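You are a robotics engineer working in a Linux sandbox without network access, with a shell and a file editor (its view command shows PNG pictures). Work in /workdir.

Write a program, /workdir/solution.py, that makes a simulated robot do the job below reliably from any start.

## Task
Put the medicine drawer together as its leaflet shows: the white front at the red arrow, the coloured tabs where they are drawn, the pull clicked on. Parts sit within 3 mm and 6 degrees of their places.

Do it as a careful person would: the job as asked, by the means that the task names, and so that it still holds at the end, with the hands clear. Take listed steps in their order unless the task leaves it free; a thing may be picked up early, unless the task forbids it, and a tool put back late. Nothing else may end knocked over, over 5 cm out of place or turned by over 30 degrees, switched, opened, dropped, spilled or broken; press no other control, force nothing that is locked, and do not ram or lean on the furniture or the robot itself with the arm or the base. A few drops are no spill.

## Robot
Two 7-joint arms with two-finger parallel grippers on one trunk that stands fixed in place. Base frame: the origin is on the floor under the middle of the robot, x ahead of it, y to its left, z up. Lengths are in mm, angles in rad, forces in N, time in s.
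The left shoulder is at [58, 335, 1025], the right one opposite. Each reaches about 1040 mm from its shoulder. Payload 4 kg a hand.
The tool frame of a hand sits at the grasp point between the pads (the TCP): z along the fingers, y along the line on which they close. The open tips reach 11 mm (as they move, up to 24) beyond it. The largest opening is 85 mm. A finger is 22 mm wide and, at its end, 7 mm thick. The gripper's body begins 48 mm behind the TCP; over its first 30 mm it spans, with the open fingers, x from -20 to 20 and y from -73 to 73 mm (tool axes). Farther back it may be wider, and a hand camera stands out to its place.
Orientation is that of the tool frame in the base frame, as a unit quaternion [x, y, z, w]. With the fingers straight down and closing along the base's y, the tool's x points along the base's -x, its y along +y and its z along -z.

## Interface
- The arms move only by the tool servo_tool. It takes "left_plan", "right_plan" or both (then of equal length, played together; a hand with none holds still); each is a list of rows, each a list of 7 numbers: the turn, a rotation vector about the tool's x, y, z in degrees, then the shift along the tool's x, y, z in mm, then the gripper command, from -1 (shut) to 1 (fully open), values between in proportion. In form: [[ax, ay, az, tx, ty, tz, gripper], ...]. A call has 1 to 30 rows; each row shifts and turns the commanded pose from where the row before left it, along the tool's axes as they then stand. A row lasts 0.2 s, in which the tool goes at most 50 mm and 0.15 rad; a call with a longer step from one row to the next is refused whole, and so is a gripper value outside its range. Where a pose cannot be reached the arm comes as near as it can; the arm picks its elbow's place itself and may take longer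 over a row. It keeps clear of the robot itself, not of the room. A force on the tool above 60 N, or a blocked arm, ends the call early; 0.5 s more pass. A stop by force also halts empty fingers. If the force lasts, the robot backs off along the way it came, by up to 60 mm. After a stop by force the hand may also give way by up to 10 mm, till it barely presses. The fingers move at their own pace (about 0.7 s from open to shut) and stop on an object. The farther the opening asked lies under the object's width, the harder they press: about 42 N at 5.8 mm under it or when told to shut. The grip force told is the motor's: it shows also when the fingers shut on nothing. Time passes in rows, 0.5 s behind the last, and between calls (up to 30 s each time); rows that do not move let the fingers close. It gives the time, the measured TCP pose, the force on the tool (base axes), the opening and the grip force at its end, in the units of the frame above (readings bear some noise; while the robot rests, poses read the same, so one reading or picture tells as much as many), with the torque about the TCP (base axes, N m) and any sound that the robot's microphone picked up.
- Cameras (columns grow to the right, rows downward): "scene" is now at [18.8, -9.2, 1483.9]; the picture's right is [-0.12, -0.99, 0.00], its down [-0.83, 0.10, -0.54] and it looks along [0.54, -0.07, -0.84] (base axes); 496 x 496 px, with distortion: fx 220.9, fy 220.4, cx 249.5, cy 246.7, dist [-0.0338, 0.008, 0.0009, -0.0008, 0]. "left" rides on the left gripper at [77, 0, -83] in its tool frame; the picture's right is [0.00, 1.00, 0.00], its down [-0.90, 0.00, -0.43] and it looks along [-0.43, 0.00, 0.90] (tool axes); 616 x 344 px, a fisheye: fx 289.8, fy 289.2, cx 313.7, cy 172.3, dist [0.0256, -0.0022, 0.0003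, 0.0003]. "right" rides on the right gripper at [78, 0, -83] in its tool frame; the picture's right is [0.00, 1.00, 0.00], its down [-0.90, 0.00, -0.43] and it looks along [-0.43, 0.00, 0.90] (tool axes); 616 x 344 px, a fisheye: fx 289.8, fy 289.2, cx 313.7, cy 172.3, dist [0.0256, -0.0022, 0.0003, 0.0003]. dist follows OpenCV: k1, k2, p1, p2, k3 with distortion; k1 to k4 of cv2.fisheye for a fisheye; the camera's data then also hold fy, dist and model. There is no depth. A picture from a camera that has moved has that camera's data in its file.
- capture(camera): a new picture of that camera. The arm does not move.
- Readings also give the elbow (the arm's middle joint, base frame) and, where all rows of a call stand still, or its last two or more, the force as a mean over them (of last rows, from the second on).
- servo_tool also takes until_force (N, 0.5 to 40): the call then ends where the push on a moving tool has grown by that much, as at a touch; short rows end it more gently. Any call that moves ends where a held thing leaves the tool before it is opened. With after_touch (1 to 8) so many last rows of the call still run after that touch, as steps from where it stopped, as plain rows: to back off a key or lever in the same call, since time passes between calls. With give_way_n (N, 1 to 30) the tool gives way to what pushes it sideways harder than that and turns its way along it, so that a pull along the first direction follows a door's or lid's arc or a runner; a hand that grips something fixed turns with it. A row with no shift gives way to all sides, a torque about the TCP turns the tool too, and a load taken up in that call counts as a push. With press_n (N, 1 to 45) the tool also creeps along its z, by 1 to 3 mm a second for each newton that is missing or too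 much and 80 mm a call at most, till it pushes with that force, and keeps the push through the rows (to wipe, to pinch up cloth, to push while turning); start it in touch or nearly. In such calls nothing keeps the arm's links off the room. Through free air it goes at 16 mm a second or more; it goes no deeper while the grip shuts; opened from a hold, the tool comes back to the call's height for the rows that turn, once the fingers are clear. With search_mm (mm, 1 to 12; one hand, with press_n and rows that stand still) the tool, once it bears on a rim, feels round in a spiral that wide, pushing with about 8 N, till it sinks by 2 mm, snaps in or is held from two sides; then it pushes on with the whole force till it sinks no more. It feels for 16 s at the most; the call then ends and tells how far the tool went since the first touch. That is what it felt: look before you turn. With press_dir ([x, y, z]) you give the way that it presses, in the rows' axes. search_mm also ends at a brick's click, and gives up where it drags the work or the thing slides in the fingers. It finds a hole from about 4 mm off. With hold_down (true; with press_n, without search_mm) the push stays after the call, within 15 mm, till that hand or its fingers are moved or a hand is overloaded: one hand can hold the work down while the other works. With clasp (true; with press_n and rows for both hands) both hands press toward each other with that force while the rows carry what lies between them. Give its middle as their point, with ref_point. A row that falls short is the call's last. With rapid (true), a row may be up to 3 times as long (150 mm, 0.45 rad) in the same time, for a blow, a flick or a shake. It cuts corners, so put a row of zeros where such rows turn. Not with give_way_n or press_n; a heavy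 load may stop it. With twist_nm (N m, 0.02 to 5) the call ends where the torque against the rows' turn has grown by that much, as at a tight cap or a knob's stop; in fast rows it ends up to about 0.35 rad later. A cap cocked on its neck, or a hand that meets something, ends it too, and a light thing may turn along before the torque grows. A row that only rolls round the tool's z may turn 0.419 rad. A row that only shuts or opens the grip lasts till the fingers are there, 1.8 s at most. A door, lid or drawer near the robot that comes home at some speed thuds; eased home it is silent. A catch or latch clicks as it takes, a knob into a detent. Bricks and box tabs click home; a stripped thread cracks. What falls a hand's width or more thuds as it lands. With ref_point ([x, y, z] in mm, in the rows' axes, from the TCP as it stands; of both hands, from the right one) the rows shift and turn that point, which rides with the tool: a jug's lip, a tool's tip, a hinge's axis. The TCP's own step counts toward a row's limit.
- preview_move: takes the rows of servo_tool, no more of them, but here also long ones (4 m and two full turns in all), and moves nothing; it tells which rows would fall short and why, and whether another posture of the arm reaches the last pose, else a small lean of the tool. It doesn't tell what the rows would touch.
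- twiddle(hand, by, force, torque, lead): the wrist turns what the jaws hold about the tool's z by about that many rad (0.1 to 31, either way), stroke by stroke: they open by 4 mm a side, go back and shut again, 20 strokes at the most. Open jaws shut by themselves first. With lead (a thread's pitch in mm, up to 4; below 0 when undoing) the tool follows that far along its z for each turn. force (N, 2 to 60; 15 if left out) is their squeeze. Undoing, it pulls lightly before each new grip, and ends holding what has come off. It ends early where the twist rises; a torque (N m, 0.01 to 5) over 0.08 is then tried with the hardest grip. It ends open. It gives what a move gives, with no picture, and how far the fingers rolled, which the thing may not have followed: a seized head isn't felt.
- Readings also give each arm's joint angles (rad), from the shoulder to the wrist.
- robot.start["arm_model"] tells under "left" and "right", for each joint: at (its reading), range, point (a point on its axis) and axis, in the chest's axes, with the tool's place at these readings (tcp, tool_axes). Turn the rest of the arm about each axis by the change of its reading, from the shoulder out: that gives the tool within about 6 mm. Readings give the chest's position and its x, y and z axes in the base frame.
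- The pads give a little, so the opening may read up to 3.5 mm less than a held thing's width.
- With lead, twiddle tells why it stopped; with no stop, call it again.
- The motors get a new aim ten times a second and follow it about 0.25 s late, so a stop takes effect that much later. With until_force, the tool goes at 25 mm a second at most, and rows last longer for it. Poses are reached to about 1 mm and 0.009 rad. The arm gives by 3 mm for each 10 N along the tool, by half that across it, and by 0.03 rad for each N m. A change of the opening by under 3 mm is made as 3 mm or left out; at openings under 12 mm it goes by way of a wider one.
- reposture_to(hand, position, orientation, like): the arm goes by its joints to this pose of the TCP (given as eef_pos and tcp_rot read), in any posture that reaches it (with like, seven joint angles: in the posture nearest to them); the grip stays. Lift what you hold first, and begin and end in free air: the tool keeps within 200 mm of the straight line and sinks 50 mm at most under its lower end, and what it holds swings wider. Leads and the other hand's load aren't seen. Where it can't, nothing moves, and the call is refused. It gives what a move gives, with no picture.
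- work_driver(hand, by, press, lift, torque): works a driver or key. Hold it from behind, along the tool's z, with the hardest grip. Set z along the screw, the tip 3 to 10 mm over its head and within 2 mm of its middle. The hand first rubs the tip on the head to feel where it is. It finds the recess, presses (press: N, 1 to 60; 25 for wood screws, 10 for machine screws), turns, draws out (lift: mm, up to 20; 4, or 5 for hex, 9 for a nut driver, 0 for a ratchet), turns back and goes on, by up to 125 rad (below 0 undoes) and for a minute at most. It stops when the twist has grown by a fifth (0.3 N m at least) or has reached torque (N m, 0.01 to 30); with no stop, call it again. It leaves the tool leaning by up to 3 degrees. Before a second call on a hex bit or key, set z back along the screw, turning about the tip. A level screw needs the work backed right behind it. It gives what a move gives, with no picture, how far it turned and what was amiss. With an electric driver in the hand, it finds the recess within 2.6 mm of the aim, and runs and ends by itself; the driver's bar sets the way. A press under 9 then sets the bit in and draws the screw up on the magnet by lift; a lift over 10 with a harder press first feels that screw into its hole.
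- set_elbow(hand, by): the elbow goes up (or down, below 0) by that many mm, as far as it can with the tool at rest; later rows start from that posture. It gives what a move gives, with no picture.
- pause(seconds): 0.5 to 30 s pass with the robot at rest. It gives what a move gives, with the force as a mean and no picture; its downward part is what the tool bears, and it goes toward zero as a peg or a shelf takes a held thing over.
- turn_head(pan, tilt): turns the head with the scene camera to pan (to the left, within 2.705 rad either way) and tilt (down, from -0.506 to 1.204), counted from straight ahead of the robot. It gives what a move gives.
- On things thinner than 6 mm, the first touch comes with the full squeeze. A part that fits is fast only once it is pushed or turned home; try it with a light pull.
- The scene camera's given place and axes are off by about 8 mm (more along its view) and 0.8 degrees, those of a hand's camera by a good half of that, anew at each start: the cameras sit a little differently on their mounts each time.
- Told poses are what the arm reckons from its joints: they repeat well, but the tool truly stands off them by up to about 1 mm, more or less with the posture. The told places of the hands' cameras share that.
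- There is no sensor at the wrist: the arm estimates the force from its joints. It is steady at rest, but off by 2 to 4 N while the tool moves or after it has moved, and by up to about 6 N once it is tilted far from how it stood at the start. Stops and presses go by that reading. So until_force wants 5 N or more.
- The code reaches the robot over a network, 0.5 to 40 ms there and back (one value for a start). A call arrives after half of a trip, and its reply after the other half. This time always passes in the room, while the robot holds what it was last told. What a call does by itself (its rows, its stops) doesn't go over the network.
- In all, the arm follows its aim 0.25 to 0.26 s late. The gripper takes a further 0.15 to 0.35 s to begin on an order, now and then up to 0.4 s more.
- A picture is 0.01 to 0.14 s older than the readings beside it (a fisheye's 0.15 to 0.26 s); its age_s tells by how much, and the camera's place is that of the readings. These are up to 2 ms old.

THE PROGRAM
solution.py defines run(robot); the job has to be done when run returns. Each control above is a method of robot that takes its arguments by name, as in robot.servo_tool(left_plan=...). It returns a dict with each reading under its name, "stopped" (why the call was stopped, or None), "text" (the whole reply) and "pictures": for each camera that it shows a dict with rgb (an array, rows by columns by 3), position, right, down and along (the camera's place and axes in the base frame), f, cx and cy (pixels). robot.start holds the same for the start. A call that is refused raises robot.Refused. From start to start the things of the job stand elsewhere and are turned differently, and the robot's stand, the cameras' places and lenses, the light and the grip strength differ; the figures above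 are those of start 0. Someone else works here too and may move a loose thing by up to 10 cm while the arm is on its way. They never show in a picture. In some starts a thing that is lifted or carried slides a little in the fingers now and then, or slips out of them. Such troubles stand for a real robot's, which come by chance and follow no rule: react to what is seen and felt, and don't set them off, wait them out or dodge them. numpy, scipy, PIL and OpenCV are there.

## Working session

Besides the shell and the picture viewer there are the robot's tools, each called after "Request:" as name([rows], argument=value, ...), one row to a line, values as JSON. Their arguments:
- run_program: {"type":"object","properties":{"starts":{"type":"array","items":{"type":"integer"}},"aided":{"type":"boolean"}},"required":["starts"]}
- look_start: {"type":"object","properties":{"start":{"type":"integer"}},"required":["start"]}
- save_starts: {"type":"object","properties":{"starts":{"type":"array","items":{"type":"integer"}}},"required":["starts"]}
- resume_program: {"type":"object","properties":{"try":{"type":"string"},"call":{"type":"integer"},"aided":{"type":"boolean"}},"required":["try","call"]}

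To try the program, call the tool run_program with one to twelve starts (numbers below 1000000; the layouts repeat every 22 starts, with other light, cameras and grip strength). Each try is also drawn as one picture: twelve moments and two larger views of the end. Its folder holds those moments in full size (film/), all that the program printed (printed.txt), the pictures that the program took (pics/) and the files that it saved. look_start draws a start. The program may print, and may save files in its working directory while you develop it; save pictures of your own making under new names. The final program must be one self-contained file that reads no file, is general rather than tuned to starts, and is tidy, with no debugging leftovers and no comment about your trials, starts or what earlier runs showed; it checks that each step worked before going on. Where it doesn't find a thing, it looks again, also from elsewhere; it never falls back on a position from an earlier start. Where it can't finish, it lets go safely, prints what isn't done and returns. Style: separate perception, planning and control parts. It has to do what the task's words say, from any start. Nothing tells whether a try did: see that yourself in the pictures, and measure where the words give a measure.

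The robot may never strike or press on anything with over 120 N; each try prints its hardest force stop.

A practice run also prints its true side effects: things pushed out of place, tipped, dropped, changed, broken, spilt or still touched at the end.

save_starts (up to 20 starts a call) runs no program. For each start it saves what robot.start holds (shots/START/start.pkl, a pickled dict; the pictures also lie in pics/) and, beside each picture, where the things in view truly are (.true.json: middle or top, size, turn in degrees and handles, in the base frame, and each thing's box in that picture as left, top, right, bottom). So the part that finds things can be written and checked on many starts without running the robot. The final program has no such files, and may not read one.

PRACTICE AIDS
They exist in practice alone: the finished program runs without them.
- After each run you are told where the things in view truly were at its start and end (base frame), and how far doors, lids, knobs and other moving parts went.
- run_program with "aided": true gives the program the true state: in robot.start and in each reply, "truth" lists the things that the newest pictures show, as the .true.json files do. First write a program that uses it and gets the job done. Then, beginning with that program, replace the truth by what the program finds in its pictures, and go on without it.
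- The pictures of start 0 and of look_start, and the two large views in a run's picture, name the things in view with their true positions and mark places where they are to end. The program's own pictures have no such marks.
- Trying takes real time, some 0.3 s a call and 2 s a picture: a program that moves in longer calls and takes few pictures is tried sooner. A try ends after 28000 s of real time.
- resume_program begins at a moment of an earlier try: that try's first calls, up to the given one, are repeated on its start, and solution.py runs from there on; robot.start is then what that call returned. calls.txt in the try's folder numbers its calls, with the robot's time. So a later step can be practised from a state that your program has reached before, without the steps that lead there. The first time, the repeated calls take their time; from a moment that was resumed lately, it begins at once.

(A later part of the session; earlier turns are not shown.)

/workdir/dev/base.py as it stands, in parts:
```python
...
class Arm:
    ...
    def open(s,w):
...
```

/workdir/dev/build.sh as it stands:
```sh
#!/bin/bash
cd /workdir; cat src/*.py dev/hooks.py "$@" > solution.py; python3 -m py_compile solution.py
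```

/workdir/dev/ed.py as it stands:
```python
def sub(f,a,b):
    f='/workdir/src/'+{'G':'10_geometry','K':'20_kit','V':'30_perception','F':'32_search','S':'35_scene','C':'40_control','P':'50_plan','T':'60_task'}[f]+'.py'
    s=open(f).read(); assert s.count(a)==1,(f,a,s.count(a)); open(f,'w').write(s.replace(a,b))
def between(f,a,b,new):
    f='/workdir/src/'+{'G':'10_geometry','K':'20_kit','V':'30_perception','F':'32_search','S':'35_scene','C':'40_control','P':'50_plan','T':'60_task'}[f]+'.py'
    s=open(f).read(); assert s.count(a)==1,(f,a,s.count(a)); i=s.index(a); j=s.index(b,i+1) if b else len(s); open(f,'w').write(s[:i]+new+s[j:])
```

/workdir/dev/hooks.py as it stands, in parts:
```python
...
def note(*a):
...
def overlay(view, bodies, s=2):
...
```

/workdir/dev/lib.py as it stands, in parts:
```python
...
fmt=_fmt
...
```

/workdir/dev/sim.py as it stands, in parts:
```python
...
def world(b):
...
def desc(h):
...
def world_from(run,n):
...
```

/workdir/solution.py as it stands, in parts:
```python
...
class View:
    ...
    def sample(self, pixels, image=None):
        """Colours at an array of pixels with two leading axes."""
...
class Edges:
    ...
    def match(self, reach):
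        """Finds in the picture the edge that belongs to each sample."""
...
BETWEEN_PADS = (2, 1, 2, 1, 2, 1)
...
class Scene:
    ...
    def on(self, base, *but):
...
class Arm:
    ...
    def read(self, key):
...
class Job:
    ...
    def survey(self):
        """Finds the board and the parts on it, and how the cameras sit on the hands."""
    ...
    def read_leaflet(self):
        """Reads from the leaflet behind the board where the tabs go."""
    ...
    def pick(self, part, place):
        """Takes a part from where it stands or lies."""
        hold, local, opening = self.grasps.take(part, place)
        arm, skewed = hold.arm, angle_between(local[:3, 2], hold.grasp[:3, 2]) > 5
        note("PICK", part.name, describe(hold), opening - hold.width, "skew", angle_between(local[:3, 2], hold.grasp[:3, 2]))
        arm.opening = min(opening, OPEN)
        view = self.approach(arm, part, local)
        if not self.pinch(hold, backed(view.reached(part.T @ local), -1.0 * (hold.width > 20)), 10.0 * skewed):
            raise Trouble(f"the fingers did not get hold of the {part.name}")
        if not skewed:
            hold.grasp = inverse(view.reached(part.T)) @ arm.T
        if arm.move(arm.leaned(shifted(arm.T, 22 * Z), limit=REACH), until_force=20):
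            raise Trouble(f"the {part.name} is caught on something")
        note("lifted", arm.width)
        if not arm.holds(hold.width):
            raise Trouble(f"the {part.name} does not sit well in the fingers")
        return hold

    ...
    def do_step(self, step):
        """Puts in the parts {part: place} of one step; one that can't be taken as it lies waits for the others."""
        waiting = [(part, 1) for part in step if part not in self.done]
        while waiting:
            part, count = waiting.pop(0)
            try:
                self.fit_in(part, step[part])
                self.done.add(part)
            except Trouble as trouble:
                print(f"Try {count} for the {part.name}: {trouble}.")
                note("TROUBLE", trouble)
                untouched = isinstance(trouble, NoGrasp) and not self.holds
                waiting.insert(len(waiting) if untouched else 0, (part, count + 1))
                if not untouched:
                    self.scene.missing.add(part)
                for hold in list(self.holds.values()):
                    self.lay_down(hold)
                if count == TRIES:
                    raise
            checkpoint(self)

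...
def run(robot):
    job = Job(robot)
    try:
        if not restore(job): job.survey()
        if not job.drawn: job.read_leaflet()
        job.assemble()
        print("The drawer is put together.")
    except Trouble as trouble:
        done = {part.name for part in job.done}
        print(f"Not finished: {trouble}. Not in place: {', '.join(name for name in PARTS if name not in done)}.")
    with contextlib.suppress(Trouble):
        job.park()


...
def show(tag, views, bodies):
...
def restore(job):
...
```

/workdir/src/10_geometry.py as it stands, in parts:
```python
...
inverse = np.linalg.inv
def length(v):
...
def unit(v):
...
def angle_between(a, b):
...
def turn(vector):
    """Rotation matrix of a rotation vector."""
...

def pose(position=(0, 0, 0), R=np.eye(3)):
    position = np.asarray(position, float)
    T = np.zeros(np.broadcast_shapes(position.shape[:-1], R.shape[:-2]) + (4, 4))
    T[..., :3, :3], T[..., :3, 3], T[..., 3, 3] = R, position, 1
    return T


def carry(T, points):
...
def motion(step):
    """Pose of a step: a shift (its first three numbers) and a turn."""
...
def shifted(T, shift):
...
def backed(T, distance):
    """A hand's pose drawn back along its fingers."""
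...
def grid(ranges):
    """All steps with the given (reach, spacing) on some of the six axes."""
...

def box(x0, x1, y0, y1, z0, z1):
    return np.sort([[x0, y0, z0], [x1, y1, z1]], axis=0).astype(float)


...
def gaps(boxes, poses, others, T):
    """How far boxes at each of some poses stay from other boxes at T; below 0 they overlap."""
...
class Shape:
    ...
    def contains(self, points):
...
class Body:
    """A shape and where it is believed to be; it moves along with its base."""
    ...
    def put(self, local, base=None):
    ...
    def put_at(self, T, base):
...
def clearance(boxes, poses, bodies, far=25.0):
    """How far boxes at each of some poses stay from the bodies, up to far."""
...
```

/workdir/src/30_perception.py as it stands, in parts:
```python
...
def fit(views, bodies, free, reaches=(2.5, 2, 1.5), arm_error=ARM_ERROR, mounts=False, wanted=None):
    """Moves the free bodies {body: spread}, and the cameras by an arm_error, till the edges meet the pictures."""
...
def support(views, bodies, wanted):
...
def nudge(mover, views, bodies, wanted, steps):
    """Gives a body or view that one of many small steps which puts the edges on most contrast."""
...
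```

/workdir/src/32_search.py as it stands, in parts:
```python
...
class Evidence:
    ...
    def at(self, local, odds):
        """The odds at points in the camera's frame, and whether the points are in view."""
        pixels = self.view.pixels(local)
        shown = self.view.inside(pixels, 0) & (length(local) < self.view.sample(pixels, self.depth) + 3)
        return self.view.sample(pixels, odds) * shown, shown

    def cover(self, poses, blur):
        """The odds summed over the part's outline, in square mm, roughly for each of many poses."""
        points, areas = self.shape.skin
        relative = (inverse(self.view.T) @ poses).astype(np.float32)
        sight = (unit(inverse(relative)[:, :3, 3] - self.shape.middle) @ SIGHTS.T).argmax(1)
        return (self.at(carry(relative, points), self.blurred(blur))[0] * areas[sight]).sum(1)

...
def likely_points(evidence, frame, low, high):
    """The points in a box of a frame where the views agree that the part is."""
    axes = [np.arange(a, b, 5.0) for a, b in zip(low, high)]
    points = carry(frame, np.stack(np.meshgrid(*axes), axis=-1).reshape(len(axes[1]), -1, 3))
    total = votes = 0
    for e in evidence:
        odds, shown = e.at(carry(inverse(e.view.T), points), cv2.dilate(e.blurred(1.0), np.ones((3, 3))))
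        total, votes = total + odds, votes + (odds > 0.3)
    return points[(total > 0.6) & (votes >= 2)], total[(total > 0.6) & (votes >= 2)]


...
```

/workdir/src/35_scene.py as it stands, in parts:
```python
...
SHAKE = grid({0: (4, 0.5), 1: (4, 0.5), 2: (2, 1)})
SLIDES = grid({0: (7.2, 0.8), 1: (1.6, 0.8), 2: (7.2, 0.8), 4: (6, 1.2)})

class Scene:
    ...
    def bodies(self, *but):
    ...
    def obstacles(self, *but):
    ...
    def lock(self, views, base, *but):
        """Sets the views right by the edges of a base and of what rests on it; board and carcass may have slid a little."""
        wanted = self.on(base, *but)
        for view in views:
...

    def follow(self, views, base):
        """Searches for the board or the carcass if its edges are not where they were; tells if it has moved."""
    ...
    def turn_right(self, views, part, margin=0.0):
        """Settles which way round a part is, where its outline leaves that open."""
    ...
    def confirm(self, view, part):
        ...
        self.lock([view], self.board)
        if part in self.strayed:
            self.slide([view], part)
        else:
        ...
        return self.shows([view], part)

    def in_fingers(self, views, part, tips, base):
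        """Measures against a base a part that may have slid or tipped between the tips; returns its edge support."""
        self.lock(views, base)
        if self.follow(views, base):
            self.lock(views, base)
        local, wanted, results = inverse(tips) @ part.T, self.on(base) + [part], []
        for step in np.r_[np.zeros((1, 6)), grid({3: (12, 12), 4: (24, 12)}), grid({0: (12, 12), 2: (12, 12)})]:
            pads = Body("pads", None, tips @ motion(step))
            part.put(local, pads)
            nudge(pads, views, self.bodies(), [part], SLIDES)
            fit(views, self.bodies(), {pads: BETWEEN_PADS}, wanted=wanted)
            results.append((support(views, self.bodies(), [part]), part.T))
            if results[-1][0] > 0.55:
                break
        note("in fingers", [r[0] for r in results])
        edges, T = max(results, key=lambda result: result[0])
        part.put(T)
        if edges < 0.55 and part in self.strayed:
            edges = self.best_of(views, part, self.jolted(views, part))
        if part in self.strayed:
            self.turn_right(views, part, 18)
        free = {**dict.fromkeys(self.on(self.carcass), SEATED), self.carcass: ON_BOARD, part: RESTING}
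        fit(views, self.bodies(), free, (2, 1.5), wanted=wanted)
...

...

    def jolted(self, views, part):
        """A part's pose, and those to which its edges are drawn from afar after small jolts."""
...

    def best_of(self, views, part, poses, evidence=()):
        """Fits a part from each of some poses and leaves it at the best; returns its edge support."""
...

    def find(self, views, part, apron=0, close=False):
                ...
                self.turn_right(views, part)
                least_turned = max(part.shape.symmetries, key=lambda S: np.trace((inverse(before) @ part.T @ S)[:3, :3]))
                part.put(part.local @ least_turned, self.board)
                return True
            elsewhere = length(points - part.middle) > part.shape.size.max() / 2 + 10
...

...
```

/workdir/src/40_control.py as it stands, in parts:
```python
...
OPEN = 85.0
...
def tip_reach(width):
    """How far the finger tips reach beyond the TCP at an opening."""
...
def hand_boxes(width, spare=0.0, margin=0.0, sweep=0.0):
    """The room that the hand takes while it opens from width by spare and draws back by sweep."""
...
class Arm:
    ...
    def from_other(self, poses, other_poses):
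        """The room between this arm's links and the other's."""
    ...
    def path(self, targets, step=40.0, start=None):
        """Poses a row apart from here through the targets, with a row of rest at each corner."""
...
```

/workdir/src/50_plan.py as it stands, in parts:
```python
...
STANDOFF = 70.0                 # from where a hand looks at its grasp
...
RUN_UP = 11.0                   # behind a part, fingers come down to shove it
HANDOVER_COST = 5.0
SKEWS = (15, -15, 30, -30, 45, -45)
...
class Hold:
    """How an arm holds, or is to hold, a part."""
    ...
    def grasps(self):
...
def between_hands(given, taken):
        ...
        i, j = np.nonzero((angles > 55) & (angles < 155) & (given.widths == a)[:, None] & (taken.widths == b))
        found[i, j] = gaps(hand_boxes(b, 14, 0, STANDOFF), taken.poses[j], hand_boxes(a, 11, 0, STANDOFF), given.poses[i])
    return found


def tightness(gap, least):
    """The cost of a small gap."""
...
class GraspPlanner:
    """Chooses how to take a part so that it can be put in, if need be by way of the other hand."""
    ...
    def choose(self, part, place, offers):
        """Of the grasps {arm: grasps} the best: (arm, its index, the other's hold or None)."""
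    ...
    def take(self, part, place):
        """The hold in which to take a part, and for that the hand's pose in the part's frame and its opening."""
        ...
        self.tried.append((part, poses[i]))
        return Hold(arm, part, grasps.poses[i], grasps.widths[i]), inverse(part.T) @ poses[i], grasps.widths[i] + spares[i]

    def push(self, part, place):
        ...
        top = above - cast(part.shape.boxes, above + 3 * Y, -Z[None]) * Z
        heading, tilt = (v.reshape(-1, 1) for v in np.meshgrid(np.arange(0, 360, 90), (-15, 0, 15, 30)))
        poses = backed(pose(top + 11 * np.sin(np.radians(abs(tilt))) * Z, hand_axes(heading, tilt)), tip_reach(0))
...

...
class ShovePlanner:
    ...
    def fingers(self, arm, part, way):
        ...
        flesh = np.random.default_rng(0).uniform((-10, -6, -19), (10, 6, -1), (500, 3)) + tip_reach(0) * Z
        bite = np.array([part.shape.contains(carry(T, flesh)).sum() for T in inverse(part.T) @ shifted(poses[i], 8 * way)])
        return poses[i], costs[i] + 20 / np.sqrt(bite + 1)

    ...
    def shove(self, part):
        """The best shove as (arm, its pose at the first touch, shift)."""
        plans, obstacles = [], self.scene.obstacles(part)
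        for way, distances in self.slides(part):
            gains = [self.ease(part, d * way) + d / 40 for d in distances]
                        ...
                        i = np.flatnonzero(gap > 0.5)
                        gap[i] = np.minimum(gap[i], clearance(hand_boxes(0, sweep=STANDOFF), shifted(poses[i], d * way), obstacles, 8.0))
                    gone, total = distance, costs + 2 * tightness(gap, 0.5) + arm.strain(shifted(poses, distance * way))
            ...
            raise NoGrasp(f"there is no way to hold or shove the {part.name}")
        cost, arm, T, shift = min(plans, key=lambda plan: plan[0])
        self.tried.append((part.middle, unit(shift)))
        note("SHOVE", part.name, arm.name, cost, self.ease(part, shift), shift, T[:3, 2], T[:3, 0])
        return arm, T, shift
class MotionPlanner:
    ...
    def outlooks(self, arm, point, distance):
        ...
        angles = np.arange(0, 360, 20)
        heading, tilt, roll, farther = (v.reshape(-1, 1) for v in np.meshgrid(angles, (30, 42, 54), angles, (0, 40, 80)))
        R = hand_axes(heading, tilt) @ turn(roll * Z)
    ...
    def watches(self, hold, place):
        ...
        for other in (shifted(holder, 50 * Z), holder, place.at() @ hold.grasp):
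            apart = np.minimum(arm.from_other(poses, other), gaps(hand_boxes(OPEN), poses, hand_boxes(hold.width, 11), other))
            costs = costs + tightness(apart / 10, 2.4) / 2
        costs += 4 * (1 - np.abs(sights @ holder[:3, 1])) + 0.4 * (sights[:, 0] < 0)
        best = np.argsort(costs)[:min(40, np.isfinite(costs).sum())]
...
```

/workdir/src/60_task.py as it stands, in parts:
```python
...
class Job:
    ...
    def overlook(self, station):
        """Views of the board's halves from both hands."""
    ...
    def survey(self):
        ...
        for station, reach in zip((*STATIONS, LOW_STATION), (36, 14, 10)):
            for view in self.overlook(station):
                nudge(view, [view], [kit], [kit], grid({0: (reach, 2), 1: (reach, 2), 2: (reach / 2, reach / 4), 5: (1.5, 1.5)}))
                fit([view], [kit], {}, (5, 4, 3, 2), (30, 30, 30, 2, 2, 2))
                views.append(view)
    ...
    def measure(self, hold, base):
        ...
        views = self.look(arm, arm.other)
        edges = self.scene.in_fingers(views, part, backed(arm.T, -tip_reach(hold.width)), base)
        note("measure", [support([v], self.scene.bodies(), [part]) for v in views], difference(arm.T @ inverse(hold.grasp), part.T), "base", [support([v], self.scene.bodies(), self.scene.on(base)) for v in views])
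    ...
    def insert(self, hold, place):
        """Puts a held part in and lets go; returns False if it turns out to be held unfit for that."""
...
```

```bash
cd /workdir && cat dev/lib.py; cat /tmp/a10.py; cat > /tmp/b1.py <<'E'
import sys; sys.path.insert(0,'/workdir/dev')
from sim import *
for n in (11,12,14,17,18):
    rig,S,pl,views=world_from('029_start4',n)
    part=S.parts['front']; T=views[0].hands[1][1]@pose(-Z)
    g=inverse(part.T)@T; print(n,fmt(carry(g,tip_reach(8)*Z)),fmt(g[:3,2]),fmt(g[:3,0]),fmt(g[:3,1]))
E
python3 /tmp/b1.py
```

```text
import sys, glob, pickle, os, time
sys.path.insert(0,'/workdir')
_files=sorted(glob.glob('/workdir/src/*.py'))
for _f in _files+['/workdir/dev/hooks.py']:
    exec(compile(open(_f).read(),_f,'exec'))
_old={'near short divider':'first short divider','middle short divider':'second short divider','far short divider':'third short divider'}
def load(path):
    rec=pickle.load(open(path,'rb'))
    views=[]
    for d in rec['views']:
        v=View.__new__(View); v.__dict__.update(d); v.rgb=v.rgb.astype(np.float32); v.smooth=cv2.GaussianBlur(v.rgb,(0,0),0.7); views.append(v)
    shapes={'board':(BOARD,'green'),'carcass':(CARCASS,'wood'),'stands':(STANDS,'brown'),**PARTS}
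    bodies={}
    for n,T in rec['bodies'].items():
        n=_old.get(n,n)
        if n in shapes: bodies[n]=Body(n,shapes[n][0],T,colour=shapes[n][1])
    if 'stands' not in bodies: bodies['stands']=Body('stands',STANDS,bodies['board'].T,colour='brown')
    return views,bodies
def vload(run,n): return load(glob.glob('/workdir/runs/%s*/v%03d*'%(run,n))[0])
fmt=_fmt
def note(*a): print(*[_fmt(b) for b in a])
def show(*a): pass
import sys; sys.path.insert(0,'/workdir/dev')
from sim import *
import lib; lib.note=lambda *a: 0
for d in sorted(glob.glob('/workdir/runs/029*')+glob.glob('/workdir/runs/024*')):
    name=None; strayed=set(); run=os.path.basename(d); last=None
    for l in open(d+'/log.txt'):
        for k in PARTS:
            if 'PICK '+k in l: name=k
            if 'FIND '+k in l: strayed.add(k)
        if 'in fingers' in l: last=max(map(float,l.split('[')[1].split(']')[0].split()))
        if '_held' in l and name in strayed and last<0.55:
            n=int(l.split('[v')[1][:3]); rig,S,pl,views=world_from(run,n); p=S.parts[name]; T0=p.T; p.put(T0)
            e=S.best_of(views,p,S.jolted(views,p)); print(run[2:],n,name[:9],last,'-> %.2f'%e,fmt(difference(T0@pose(p.shape.middle),p.T@pose(p.shape.middle)).round()).replace('.00',''),flush=True)
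11 [-0.09 31.51 60.18] [-0.20 0.26 -0.95] [0.00 0.96 0.26] [0.98 0.05 -0.19]
12 [-1.68 31.09 56.60] [-0.18 0.23 -0.95] [-0.00 0.97 0.24] [0.98 0.05 -0.18]
14 [-1.67 28.01 52.48] [-0.15 0.26 -0.95] [0.01 0.97 0.26] [0.99 0.03 -0.14]
17 [0.25 32.95 70.17] [0.03 0.65 -0.76] [-0.00 0.76 0.65] [1.00 -0.02 0.02]
18 [0.31 32.90 70.08] [0.03 0.65 -0.76] [-0.00 0.76 0.65] [1.00 -0.02 0.02]
```

```bash
cd /workdir && cp -r src old/src_ctx7 && cat > /tmp/e1.py <<'E'
import sys; sys.path.insert(0,'/workdir/dev')
from ed import *
between('S','''    def in_fingers(''','''        if part in self.strayed:
            self.turn_right(views, part, 18)''','''    def in_fingers(self, views, part, tips, by_faces, base):
        """Measures against a base a part that may have slid or tipped between the tips; returns its edge support."""
        self.lock(views, base)
        if self.follow(views, base):
            self.lock(views, base)
        local, wanted, results = inverse(tips) @ part.T, self.on(base) + [part], []
        if by_faces:                # they lie flat on the pads
            local = pose(R=aligning(local[:3, :3], Y)) @ local
        for step in SLIPS if by_faces else np.r_[SLIPS[:15], TIPPINGS]:
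            pads = Body("pads", None, tips @ motion(step))
            part.put(local, pads)
            nudge(pads, views, self.bodies(), [part], SLIDES)
            fit(views, self.bodies(), {pads: BETWEEN_PADS}, wanted=wanted)
            results.append((support(views, self.bodies(), [part]), length(step), part.T))
            if results[-1][0] > 0.55:
                break
        note("in fingers", [r[0] for r in results])
        edges, _, T = max(results, key=lambda result: result[0] - result[1] / 600)
        part.put(T)
        if edges < 0.55 and not by_faces:
            edges = self.best_of(views, part, self.jolted(views, part))
''')
sub('S','''SLIDES = grid(''','''SLIPS = np.array(sorted(grid({0: (12, 12), 2: (12, 12), 4: (24, 12)}), key=length))
TIPPINGS = grid({3: (12, 24), 4: (24, 12)})
SLIDES = grid(''')
sub('G','''def pose(position''','''def aligning(R, direction):
    """The least turn that lays one of the axes of R along a direction."""
    axis = max(np.r_[R.T, -R.T], key=direction.dot)
    return turn(unit(np.cross(axis, direction)) * angle_between(axis, direction))


def pose(position''')
sub('T','''backed(arm.T, -tip_reach(hold.width)), base)''','''backed(arm.T, -tip_reach(hold.width)), hold.width < 20, base)''')
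E
python3 /tmp/e1.py; cat > /tmp/b2.py <<'E'
import sys; sys.path.insert(0,'/workdir/dev')
from sim import *
for n in (11,12,14,15,16):
    rig,S,pl,views=world_from('029_start4',n)
    part=S.parts['front']; T=views[0].hands[1][1]@pose(-Z); S.strayed.add(part)
    for k,p in S.parts.items():
        if k=='back': p.put_at(p.T,S.carcass)
    z=np.array([0,0.26,-0.966]); x=np.array([0,0.966,0.26]); g=pose((0,35,59),np.c_[x,np.cross(z,x),z])@pose(-tip_reach(8)*Z)
    part.put(T@inverse(g)); t=time.time()
    e=S.in_fingers(views,part,backed(T,-tip_reach(8)),True,S.carcass)
    g=inverse(part.T)@T; print(n,e,fmt(carry(g,tip_reach(8)*Z)),fmt(g[:3,2]),fmt(g[:3,0]),fmt(g[:3,1]),time.time()-t)
E
python3 /tmp/b2.py
```

```text
in fingers [0.25 0.28 0.21 0.35 0.27 0.28 0.23 0.14 0.22 0.25 0.28 0.32 0.23 0.32 0.16 0.23 0.29 0.13 0.21 0.19 0.25 0.34 0.22 0.35 0.15 0.26 0.10 0.29 0.18 0.09 0.24 0.21 0.24 0.22 0.16 0.26 0.16 0.15 0.28 0.33 0.16 0.23 0.13 0.21 0.14]
notches [23.46 -11.75 -23.46 -12.58]
11 0.3543209420384041 [-0.56 33.12 63.98] [-0.01 0.41 -0.91] [0.00 0.91 0.41] [1.00 0.00 -0.01] 12.995236873626709
in fingers [0.24 0.26 0.24 0.34 0.26 0.34 0.27 0.26 0.26 0.25 0.25 0.33 0.21 0.32 0.16 0.22 0.29 0.11 0.18 0.17 0.27 0.31 0.25 0.26 0.12 0.25 0.09 0.28 0.19 0.12 0.24 0.13 0.17 0.31 0.17 0.29 0.11 0.13 0.24 0.35 0.19 0.16 0.14 0.24 0.12]
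notches [16.09 -17.20 -25.40 -16.70]
12 0.34484600176087077 [-0.59 33.94 64.66] [-0.00 0.41 -0.91] [0.01 0.91 0.41] [1.00 -0.01 -0.00] 11.469884157180786
in fingers [0.76]
notches [32.88 -10.20 -20.92 -4.23]
14 0.7572934175405532 [0.18 32.96 67.52] [-0.04 0.34 -0.94] [0.02 0.94 0.34] [1.00 -0.00 -0.04] 0.9398255348205566
in fingers [0.24 0.28 0.29 0.42 0.19 0.17 0.26 0.26 0.45 0.22 0.19 0.30 0.30 0.34 0.16 0.22 0.29 0.17 0.20 0.27 0.28 0.43 0.22 0.26 0.13 0.17 0.13 0.66]
notches [36.99 -11.05 -20.55 -1.14]
15 0.6563848257614968 [0.54 33.60 67.29] [0.01 0.63 -0.78] [0.00 0.78 0.63] [1.00 -0.01 0.01] 8.736587762832642
in fingers [0.19 0.15 0.27 0.48 0.18 0.17 0.14 0.23 0.41 0.25 0.23 0.31 0.26 0.43 0.14 0.25 0.36 0.20 0.16 0.24 0.27 0.31 0.21 0.33 0.12 0.18 0.23 0.61]
notches [40.34 -8.32 -21.38 3.26]
16 0.6148816447223531 [0.40 32.27 66.18] [0.00 0.62 -0.78] [0.01 0.78 0.62] [1.00 -0.01 -0.00] 9.525221109390259
```

```bash
cd /workdir && cat > /tmp/b3.py <<'E'
import sys; sys.path.insert(0,'/workdir/dev')
from sim import *
import lib; lib.note=lambda *a: 0
for n in (11,12,13):
    rig,S,pl,views=world_from('029_start4',n)
    part=S.parts['front']; T=views[0].hands[1][1]@pose(-Z); S.strayed.add(part)
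    z=np.array([-0.04,0.34,-0.94]); x=unit(np.array([0.02,0.94,0.34])); z=unit(z-x*(z@x)); g=pose((0.2,33,67.5),np.c_[x,np.cross(z,x),z])@pose(-tip_reach(8)*Z)
    part.put(T@inverse(g))
    for k in range(2):
        e=S.best_of(views,part,S.jolted(views,part))
        g=inverse(part.T)@T; print(n,e,fmt(carry(g,tip_reach(8)*Z)),fmt(g[:3,2]),fmt(g[:3,0]),fmt(g[:3,1]))
    if n==11: cv2.imwrite('/tmp/o.png',np.vstack([overlay(v,S.bodies(),1.6) for v in views]))
E
python3 /tmp/b3.py
```

```text
11 0.8203702247020794 [0.66 33.49 67.29] [-0.12 0.32 -0.94] [0.02 0.95 0.32] [0.99 0.02 -0.12]
11 0.8275255336034932 [0.33 33.13 66.86] [-0.12 0.32 -0.94] [0.02 0.95 0.32] [0.99 0.02 -0.12]
12 0.7817294485611366 [0.10 33.46 67.60] [-0.11 0.32 -0.94] [0.02 0.95 0.32] [0.99 0.02 -0.11]
12 0.7779729368512098 [0.10 33.46 67.58] [-0.11 0.32 -0.94] [0.02 0.95 0.32] [0.99 0.02 -0.11]
13 0.8010092971741524 [0.28 33.47 67.67] [-0.10 0.32 -0.94] [0.02 0.95 0.32] [0.99 0.01 -0.10]
13 0.8003153351699592 [0.28 33.47 67.68] [-0.10 0.32 -0.94] [0.02 0.95 0.32] [0.99 0.01 -0.10]
```

View /tmp/o.png

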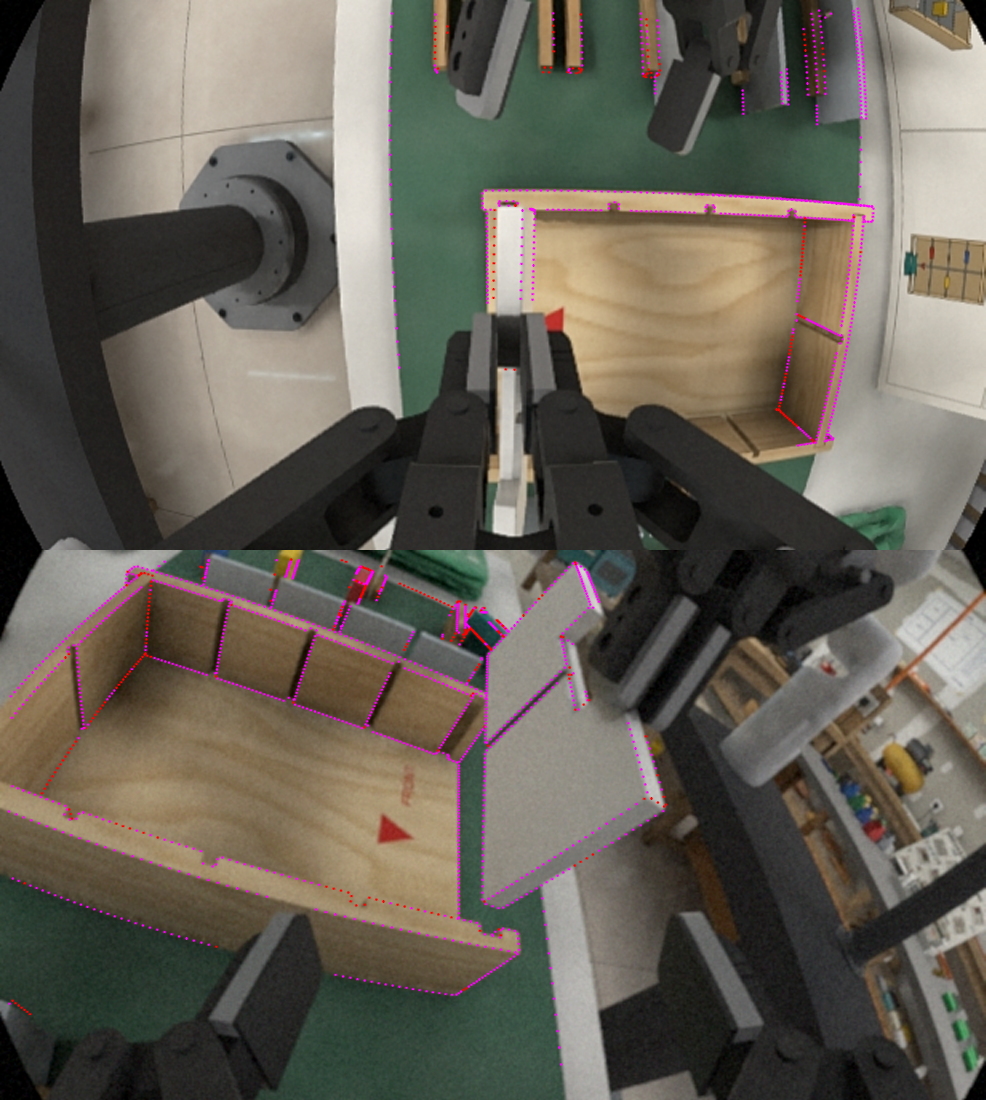

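```bash
cd /workdir && cat > /tmp/e2.py <<'E'
import sys; sys.path.insert(0,'/workdir/dev')
from ed import *
between('S','''    def in_fingers(''','''        if part in self.strayed:
            self.turn_right(views, part, 18)''','''    def in_fingers(self, views, part, tips, base):
        """Measures against a base a part that may have slid or tipped between the tips; returns its edge support."""
        self.lock(views, base)
        if self.follow(views, base):
            self.lock(views, base)
        local, wanted, results = inverse(tips) @ part.T, self.on(base) + [part], []
        for step in SLIPS:
            pads = Body("pads", None, tips @ motion(step))
            part.put(local, pads)
            nudge(pads, views, self.bodies(), [part], SLIDES)
            fit(views, self.bodies(), {pads: BETWEEN_PADS}, wanted=wanted)
            results.append((support(views, self.bodies(), [part]), length(step), part.T))
            if results[-1][0] > 0.6:
                break
        note("in fingers", [r[0] for r in results])
        results.sort(key=lambda result: result[1] / 600 - result[0])
        edges, _, T = results[0]
        part.put(T)
        if edges <= 0.6 and part in self.strayed:
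            for starts in ([result[2] for result in results[:4]], None):
                edges = self.best_of(views, part, self.jolted(views, part, starts))
''')
sub('S','''SLIPS = np.array(sorted(grid({0: (12, 12), 2: (12, 12), 4: (24, 12)}), key=length))
TIPPINGS = grid({3: (12, 24), 4: (24, 12)})
''','''SLIPS = sorted([*grid({0: (12, 12), 2: (12, 12), 4: (24, 12)}), *grid({3: (8, 16), 4: (24, 12)})], key=length)
''')
between('S','''    def jolted(''','''    def best_of(''','''    def jolted(self, views, part, starts=None):
        """A part's pose, and those to which its edges are drawn from afar after small jolts of it or of other poses."""
        bodies, poses, middle = self.bodies(part) + [part], [part.T], pose(part.shape.middle)
        for start, jolt in itertools.product(starts or [part.T], JOLTS):
            part.put(start @ middle @ motion(jolt) @ inverse(middle))
            fit(views, bodies, {part: ASTRAY}, (12, 8, 5, 3), arm_error=None, wanted=[part])
            poses.append(part.T)
        return poses

''')
between('G','''def aligning(''','''def pose(position''','')
sub('T','''backed(arm.T, -tip_reach(hold.width)), hold.width < 20, base)''','''backed(arm.T, -tip_reach(hold.width)), base)''')
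E
python3 /tmp/e2.py; sed -i 's/,True,S.carcass/,S.carcass/; s/(11,12,14,15,16)/(11,12,13,14,15,16)/' /tmp/b2.py; python3 /tmp/b2.py | cut -c1-150 | grep -v "^notches\|^in fing\|^best"
```

```text
11 0.8234469901133857 [0.33 32.93 67.01] [-0.12 0.32 -0.94] [0.02 0.95 0.32] [0.99 0.02 -0.12] 28.12587809562683
12 0.7825555094777883 [0.17 33.48 67.74] [-0.11 0.33 -0.94] [0.02 0.95 0.33] [0.99 0.01 -0.11] 3.154580593109131
13 0.7873846067666588 [0.25 33.48 67.70] [-0.10 0.33 -0.94] [0.02 0.95 0.33] [1.00 0.01 -0.10] 3.2023088932037354
14 0.7572934175405532 [0.18 32.96 67.52] [-0.04 0.34 -0.94] [0.02 0.94 0.34] [1.00 -0.00 -0.04] 0.8991568088531494
15 0.6596850116741116 [0.55 33.59 67.30] [0.01 0.63 -0.78] [0.00 0.78 0.63] [1.00 -0.01 0.01] 10.562959909439087
16 0.6317098419226351 [0.39 32.34 66.20] [0.00 0.62 -0.78] [0.01 0.78 0.62] [1.00 -0.01 -0.00] 11.328030586242676
```

```bash
cd /workdir && sed -n '/def in_fingers/,/def in_place/p' src/35_scene.py && cat dev/base.py | head -40
```

```text
    def in_fingers(self, views, part, tips, base):
        """Measures against a base a part that may have slid or tipped between the tips; returns its edge support."""
        self.lock(views, base)
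        if self.follow(views, base):
            self.lock(views, base)
        local, wanted, results = inverse(tips) @ part.T, self.on(base) + [part], []
        for step in SLIPS:
            pads = Body("pads", None, tips @ motion(step))
            part.put(local, pads)
            nudge(pads, views, self.bodies(), [part], SLIDES)
            fit(views, self.bodies(), {pads: BETWEEN_PADS}, wanted=wanted)
            results.append((support(views, self.bodies(), [part]), length(step), part.T))
            if results[-1][0] > 0.6:
                break
        note("in fingers", [r[0] for r in results])
        results.sort(key=lambda result: result[1] / 600 - result[0])
        edges, _, T = results[0]
        part.put(T)
        if edges <= 0.6 and part in self.strayed:
            for starts in ([result[2] for result in results[:4]], None):
                edges = self.best_of(views, part, self.jolted(views, part, starts))
        if part in self.strayed:
            self.turn_right(views, part, 18)
        free = {**dict.fromkeys(self.on(self.carcass), SEATED), self.carcass: ON_BOARD, part: RESTING}
        fit(views, self.bodies(), free, (2, 1.5), wanted=wanted)
        return edges

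    def in_place(self, views, part, place, heights):
import numpy as np, cv2, pickle
from scipy.spatial.transform import Rotation as Rot

class Cam:
    def __init__(s, p):
        s.rgb = p.get('rgb'); s.pos=np.array(p['position'],float)
        R=np.array([p['right'],p['down'],p['along']],float).T
        u,_,vt=np.linalg.svd(R); s.R=u@vt
        s.fx=p['f']; s.fy=p.get('fy',p['f']); s.cx=p['cx']; s.cy=p['cy']
        s.dist=np.array(p['dist'],float); s.fish=p.get('model')=='fisheye'
    def project(s,P):
        P=np.asarray(P,float); q=(P-s.pos)@s.R
        x,y,z=q[...,0],q[...,1],q[...,2]
        if s.fish:
            r=np.hypot(x,y); t=np.arctan2(r,z); k=s.dist; t2=t*t
            td=t*(1+t2*(k[0]+t2*(k[1]+t2*(k[2]+t2*k[3]))))
            sc=td/np.maximum(r,1e-9); a,b=x*sc,y*sc
        else:
            a,b=x/z,y/z; k1,k2,p1,p2,k3=s.dist; r2=a*a+b*b
            g=1+r2*(k1+r2*(k2+r2*k3))
            a,b=a*g+2*p1*a*b+p2*(r2+2*a*a), b*g+p1*(r2+2*b*b)+2*p2*a*b
        return np.stack([a*s.fx+s.cx,b*s.fy+s.cy],-1)
    def rays(s,uv):
        uv=np.asarray(uv,float); a=(uv[...,0]-s.cx)/s.fx; b=(uv[...,1]-s.cy)/s.fy
        if s.fish:
            td=np.hypot(a,b); t=td.copy(); k=s.dist
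            for _ in range(8):
                t2=t*t; t=td/(1+t2*(k[0]+t2*(k[1]+t2*(k[2]+t2*k[3]))))
            sc=np.sin(t)/np.maximum(td,1e-9); d=np.stack([a*sc,b*sc,np.cos(t)],-1)
        else:
            k1,k2,p1,p2,k3=s.dist; x,y=a.copy(),b.copy()
            for _ in range(12):
                r2=x*x+y*y; g=1+r2*(k1+r2*(k2+r2*k3))
                x,y=(a-2*p1*x*y-p2*(r2+2*x*x))/g,(b-p1*(r2+2*y*y)-2*p2*x*y)/g
            d=np.stack([x,y,np.ones_like(x)],-1); d/=np.linalg.norm(d,axis=-1,keepdims=True)
        return d@s.R.T
    def on_z(s,uv,z):
        d=s.rays(uv); return s.pos+d*((z-s.pos[2])/d[...,2])[...,None]
    def on_plane(s,uv,p0,n):
        d=s.rays(uv); n=np.asarray(n,float); return s.pos+d*(((np.asarray(p0)-s.pos)@n)/(d@n))[...,None]
```

```bash
cd /workdir && cat > /tmp/b4.py <<'E'
import sys; sys.path.insert(0,'/workdir/dev')
from sim import *
import lib; lib.note=lambda *a: 0
for b in (20,-80):
    rig,S,pl=world(b); G=GraspPlanner(S,rig.arms)
    for n,p in S.parts.items():
        t=time.time(); h,l,o=G.take(p,pl[n]); _,_,tk=G.choose(p,pl[n],{h.arm:h.grasps})
        print(b,n[:10],desc(h),o-h.width,'HANDOVER' if tk else '','%.1fs'%(time.time()-t)); p.put(pl[n].local,pl[n].base)
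E
python3 /tmp/b4.py; grep -h PICK runs/025_start22/log.txt | sed 's/\.00//g' | cut -c1-110
```

```text
20 back l w8.0 tip[0.00 38.00 40.00] z[0.00 -0.71 -0.71] x[0.00 -0.70 0.70] 22.0  0.7s
20 front r w8.0 tip[0.00 1.00 30.00] z[0.00 0.26 -0.97] x[0.00 1.00 0.30] 22.0  0.7s
20 long divid l w4.0 tip[0.00 0.00 25.00] z[0.00 -0.26 -0.97] x[0.00 -1.00 0.30] 22.0  0.9s
20 first shor r w4.0 tip[0.00 -22.00 29.00] z[0.00 0.50 -0.87] x[0.00 0.90 0.50] 22.0  0.8s
20 second sho l w4.0 tip[0.00 -33.00 29.00] z[0.00 -0.50 -0.87] x[0.00 -0.90 0.50] 22.0  0.5s
20 third shor l w4.0 tip[0.00 -33.00 29.00] z[0.00 -0.50 -0.87] x[0.00 -0.90 0.50] 22.0  0.4s
20 red tab r w10.8 tip[0.00 2.00 22.00] z[0.00 0.26 -0.97] x[0.00 1.00 0.30] 21.999999999999996  1.2s
20 yellow tab r w10.8 tip[0.00 2.00 22.00] z[0.00 0.26 -0.97] x[0.00 1.00 0.30] 21.999999999999996  0.4s
20 blue tab r w10.8 tip[0.00 -5.00 9.00] z[0.00 0.50 -0.87] x[0.00 0.90 0.50] 21.999999999999996  0.3s
20 pull l w14.6 tip[0.00 -2.00 29.00] z[0.00 -0.26 -0.97] x[0.00 -1.00 0.30] 22.0  0.9s
20 name plate r w2.0 tip[0.00 0.00 30.00] z[0.00 -0.00 -1.00] x[0.00 1.00 -0.00] 22.0  1.3s
-80 back r w8.0 tip[0.00 -14.00 39.00] z[0.00 0.71 -0.71] x[0.00 0.70 0.70] 12.0  0.3s
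-80 front r w8.0 tip[0.00 1.00 30.00] z[0.00 0.26 -0.97] x[0.00 1.00 0.30] 22.0  0.4s
-80 long divid r w4.0 tip[0.00 -0.00 21.00] z[0.00 -0.00 -1.00] x[0.00 -1.00 0.00] 22.0  0.5s
-80 first shor r w4.0 tip[0.00 33.00 29.00] z[0.00 0.50 -0.87] x[0.00 0.90 0.50] 22.0  0.5s
-80 second sho l w4.0 tip[0.00 -33.00 29.00] z[0.00 -0.50 -0.87] x[0.00 -0.90 0.50] 22.0  0.5s
-80 third shor l w4.0 tip[0.00 -33.00 29.00] z[0.00 -0.50 -0.87] x[0.00 -0.90 0.50] 22.0  0.3s
-80 red tab r w10.8 tip[0.00 2.00 22.00] z[0.00 0.26 -0.97] x[0.00 1.00 0.30] 21.999999999999996  0.4s
-80 yellow tab r w10.8 tip[0.00 2.00 22.00] z[0.00 0.26 -0.97] x[0.00 1.00 0.30] 21.999999999999996  0.4s
-80 blue tab r w10.8 tip[0.00 2.00 22.00] z[0.00 0.26 -0.97] x[0.00 1.00 0.30] 21.999999999999996  0.2s
-80 pull r w14.6 tip[0.00 2.00 29.00] z[0.00 0.26 -0.97] x[0.00 1.00 0.30] 22.0  0.3s
-80 name plate r w2.0 tip[0.00 0.00 30.00] z[0.00 -0.00 -1.00] x[0.00 1.00 -0.00] 22.0  0.9s
  34.8 PICK back l w8.0 tip[0 38 40] z[0 -0.71 -0.71] x[0 -0.70 0.70] 22
  70.4 PICK front r w8.0 tip[0 1 30] z[0 0.26 -0.97] x[0 1 0.30] 22
 101.3 PICK long divider l w4.0 tip[0 0 25] z[0 -0.26 -0.97] x[0 -1 0.30] 22
 131.9 PICK first short divider r w4.0 tip[0 -22 29] z[0 0.50 -0.87] x[0 0.90 0.50] 22
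 169.7 PICK second short divider l w4.0 tip[0 25 25] z[0 -0.26 -0.97] x[0 -1 0.30] 22
 198.9 PICK third short divider l w4.0 tip[0 -33 29] z[0 -0.50 -0.87] x[0 -0.90 0.50] 22
 228.8 PICK red tab r w10.8 tip[0 2 22] z[0 0.26 -0.97] x[0 1 0.30] 22
 257.8 PICK yellow tab r w10.8 tip[0 2 22] z[0 0.26 -0.97] x[0 1 0.30] 22
 286.3 PICK blue tab r w10.8 tip[0 -5 9] z[0 0.50 -0.87] x[0 0.90 0.50] 22
 314.9 PICK pull l w14.6 tip[0 -2 29] z[0 -0.26 -0.97] x[0 -1 0.30] 22
 361.6 PICK name plate r w2.0 tip[0 0 30] z[0 -0 -1] x[0 1 -0] 22
```

```bash
cd /workdir && cat > dev/final.py <<'E'
# builds the final, stripped solution from src/*.py
import glob,re,ast,sys
parts=[open(f).read().strip('\n') for f in sorted(glob.glob('/workdir/src/*.py'))]
s='\n\n\n'.join(parts)+'\n'
s=s.replace('if not restore(job): job.survey()','job.survey()').replace('if not job.drawn: job.read_leaflet()','job.read_leaflet()')
s=''.join(l for l in s.splitlines(True) if not re.match(r'\s*(note|show|checkpoint)\(',l))
s=re.sub(r'\n{4,}','\n\n\n',s)
ast.parse(s)
for w in ('note(','show(','checkpoint','restore','describe','pickle','open('):
    assert w not in s, w
out=sys.argv[1] if len(sys.argv)>1 else '/workdir/solution.py'
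open(out,'w').write(s)
for i,l in enumerate(s.splitlines(),1):
    if len(l)>120: print(i,len(l),l.strip()[:70])
print(len(s.splitlines()),'lines')
E
python3 dev/final.py /tmp/final.py; python3 -m pyflakes /tmp/final.py 2>&1 | head; python3 -c "import pylint" 2>&1 | tail -1
```

```text
891 124 """Sets the views right by the edges of a base and of what rests on it
1078 121 least_turned = max(part.shape.symmetries, key=lambda S: np.trace((inve
1455 122 found[i, j] = gaps(hand_boxes(b, 14, 0, STANDOFF), taken.poses[j], han
1634 123 return Hold(arm, part, grasps.poses[i], grasps.widths[i]), inverse(par
1691 123 bite = np.array([part.shape.contains(carry(T, flesh)).sum() for T in i
1713 137 gap[i] = np.minimum(gap[i], clearance(hand_boxes(0, sweep=STANDOFF), s
1820 121 heading, tilt, roll, farther = (v.reshape(-1, 1) for v in np.meshgrid(
1841 126 apart = np.minimum(arm.from_other(poses, other), gaps(hand_boxes(OPEN)
1958 129 nudge(view, [view], [kit], [kit], grid({0: (reach, 2), 1: (reach, 2), 
2265 lines
python3.13: No module named pyflakes
ModuleNotFoundError: No module named 'pylint'
```

```bash
cd /workdir && cat > /tmp/e3.py <<'E'
import sys; sys.path.insert(0,'/workdir/dev')
from ed import *
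sub('S','"""Sets the views right by the edges of a base and of what rests on it; board and carcass may have slid a little."""','"""Sets the views right by the edges of a base and of what rests on it; it may have slid a little."""')
sub('S','''                least_turned = max(part.shape.symmetries, key=lambda S: np.trace((inverse(before) @ part.T @ S)[:3, :3]))
                part.put(part.local @ least_turned, self.board)
''','''                change = (inverse(before) @ part.T)[:3, :3]
                least_turned = max(part.shape.symmetries, key=lambda S: np.trace(change @ S[:3, :3]))
                part.put(part.local @ least_turned, self.board)
''')
sub('P','''        found[i, j] = gaps(hand_boxes(b, 14, 0, STANDOFF), taken.poses[j], hand_boxes(a, 11, 0, STANDOFF), given.poses[i])
''','''        giver, taker = hand_boxes(a, 11, 0, STANDOFF), hand_boxes(b, 14, 0, STANDOFF)
        found[i, j] = gaps(taker, taken.poses[j], giver, given.poses[i])
''')
sub('P','''        return Hold(arm, part, grasps.poses[i], grasps.widths[i]), inverse(part.T) @ poses[i], grasps.widths[i] + spares[i]
''','''        hold = Hold(arm, part, grasps.poses[i], grasps.widths[i])
        return hold, inverse(part.T) @ poses[i], hold.width + spares[i]
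''')
sub('P','''        bite = np.array([part.shape.contains(carry(T, flesh)).sum() for T in inverse(part.T) @ shifted(poses[i], 8 * way)])
''','''        pressed = inverse(part.T) @ shifted(poses[i], 8 * way)
        bite = np.array([part.shape.contains(carry(T, flesh)).sum() for T in pressed])
''')
sub('P','''        plans, obstacles = [], self.scene.obstacles(part)
        for way, distances''','''        plans, obstacles, hand = [], self.scene.obstacles(part), hand_boxes(0, sweep=STANDOFF)
        for way, distances''')
sub('P','''clearance(hand_boxes(0, sweep=STANDOFF), shifted(poses[i], d * way), obstacles, 8.0))''','''clearance(hand, shifted(poses[i], d * way), obstacles, 8.0))''')
sub('G','''def box(x0''','''def combinations(*values):
    """All combinations of some lists of values, as one column for each list."""
    return [column.reshape(-1, 1) for column in np.meshgrid(*values)]


def box(x0''')
sub('P','''(v.reshape(-1, 1) for v in np.meshgrid(angles, (30, 42, 54), angles, (0, 40, 80)))''','''combinations(angles, (30, 42, 54), angles, (0, 40, 80))''')
sub('P','''(v.reshape(-1, 1) for v in np.meshgrid(np.arange(0, 360, 90), (-15, 0, 15, 30)))''','''combinations(np.arange(0, 360, 90), (-15, 0, 15, 30))''')
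sub('P','''(v.reshape(-1, 1) for v in np.meshgrid(
            np.arange(-15, 16, 1.5), (1.5, 3, 6, 10, 16, 22), np.arange(0, 360, 90), (-20, 0, 20, 40), (-20, 0, 20)))''','''combinations(
            np.arange(-15, 16, 1.5), (1.5, 3, 6, 10, 16, 22), np.arange(0, 360, 90), (-20, 0, 20, 40), (-20, 0, 20))''')
sub('P','''            apart = np.minimum(arm.from_other(poses, other), gaps(hand_boxes(OPEN), poses, hand_boxes(hold.width, 11), other))
            costs = costs + tightness(apart / 10, 2.4) / 2
''','''            hands = gaps(hand_boxes(OPEN), poses, hand_boxes(hold.width, 11), other)
            costs = costs + tightness(np.minimum(arm.from_other(poses, other), hands) / 10, 2.4) / 2
''')
sub('T','''            for view in self.overlook(station):
                nudge(view, [view], [kit], [kit], grid({0: (reach, 2), 1: (reach, 2), 2: (reach / 2, reach / 4), 5: (1.5, 1.5)}))
''','''            steps = grid({0: (reach, 2), 1: (reach, 2), 2: (reach / 2, reach / 4), 5: (1.5, 1.5)})
            for view in self.overlook(station):
                nudge(view, [view], [kit], [kit], steps)
''')
sub('P','''        cost, arm, T, shift = min(plans, key=lambda plan: plan[0])
        self.tried.append((part.middle, unit(shift)))
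        note("SHOVE", part.name, arm.name, cost, self''','''        _, arm, T, shift = min(plans, key=lambda plan: plan[0])
        self.tried.append((part.middle, unit(shift)))
        note("SHOVE", part.name, arm.name, _, self''')
E
python3 /tmp/e3.py; cat >> dev/final.py <<'E'
# crude unused-name check
t=ast.parse(s); from collections import Counter
loads=Counter(n.id for n in ast.walk(t) if isinstance(n,ast.Name) and isinstance(n.ctx,ast.Load)); attrs=Counter(n.attr for n in ast.walk(t) if isinstance(n,ast.Attribute) and isinstance(n.ctx,ast.Load))
for n in ast.walk(t):
    if isinstance(n,(ast.FunctionDef,ast.ClassDef)) and not n.name.startswith('__') and n.name!='run' and not loads[n.name]+attrs[n.name]: print('unused def',n.name)
    if isinstance(n,ast.FunctionDef):
        L={m.id for m in ast.walk(n) if isinstance(m,ast.Name) and isinstance(m.ctx,ast.Load)}
        for m in {m.id for m in ast.walk(n) if isinstance(m,ast.Name) and isinstance(m.ctx,ast.Store)}|{a.arg for a in n.args.args}:
            if m not in L and m not in('_','self'): print('unused',m,'in',n.name)
for n in t.body:
    if isinstance(n,ast.Assign):
        for m in ast.walk(n):
            if isinstance(m,ast.Name) and isinstance(m.ctx,ast.Store) and not loads[m.id]: print('unused const',m.id)
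E
python3 dev/final.py /tmp/final.py; python3 /tmp/b4.py | head -3; echo "_SEED=100" > /tmp/seed.py; dev/build.sh dev/drops.py /tmp/seed.py
```

```text
2275 lines
unused shown in likely_points
20 back l w8.0 tip[0.00 38.00 40.00] z[0.00 -0.71 -0.71] x[0.00 -0.70 0.70] 22.0  0.7s
20 front r w8.0 tip[0.00 1.00 30.00] z[0.00 0.26 -0.97] x[0.00 1.00 0.30] 22.0  0.7s
20 long divid l w4.0 tip[0.00 0.00 25.00] z[0.00 -0.26 -0.97] x[0.00 -1.00 0.30] 22.0  0.9s
```

```bash
cd /workdir && sed -i 's/        odds, shown = e.at(carry(inverse(e.view.T), points), cv2.dilate(e.blurred(1.0), np.ones((3, 3))))/        odds, _ = e.at(carry(inverse(e.view.T), points), cv2.dilate(e.blurred(1.0), np.ones((3, 3))))/' src/32_search.py && grep -n "\.at(" src/32_search.py && python3 - <<'E'
import sys; sys.path.insert(0,'/workdir/dev')
from ed import *
sub('F','''        """The odds at points in the camera's frame, and whether the points are in view."""''','''        """The odds at points in the camera's frame; 0 where they are out of view."""''')
sub('F','return self.view.sample(pixels, odds) * shown, shown','return self.view.sample(pixels, odds) * shown')
sub('F','self.blurred(blur))[0] * areas','self.blurred(blur)) * areas')
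sub('F','odds, _ = e.at(','odds = e.at(')
E
python3 dev/final.py /tmp/final.py; dev/build.sh dev/drops.py /tmp/seed.py
```

```text
58:        return (self.at(carry(relative, points), self.blurred(blur))[0] * areas[sight]).sum(1)
84:        odds, _ = e.at(carry(inverse(e.view.T), points), cv2.dilate(e.blurred(1.0), np.ones((3, 3))))
2275 lines
```

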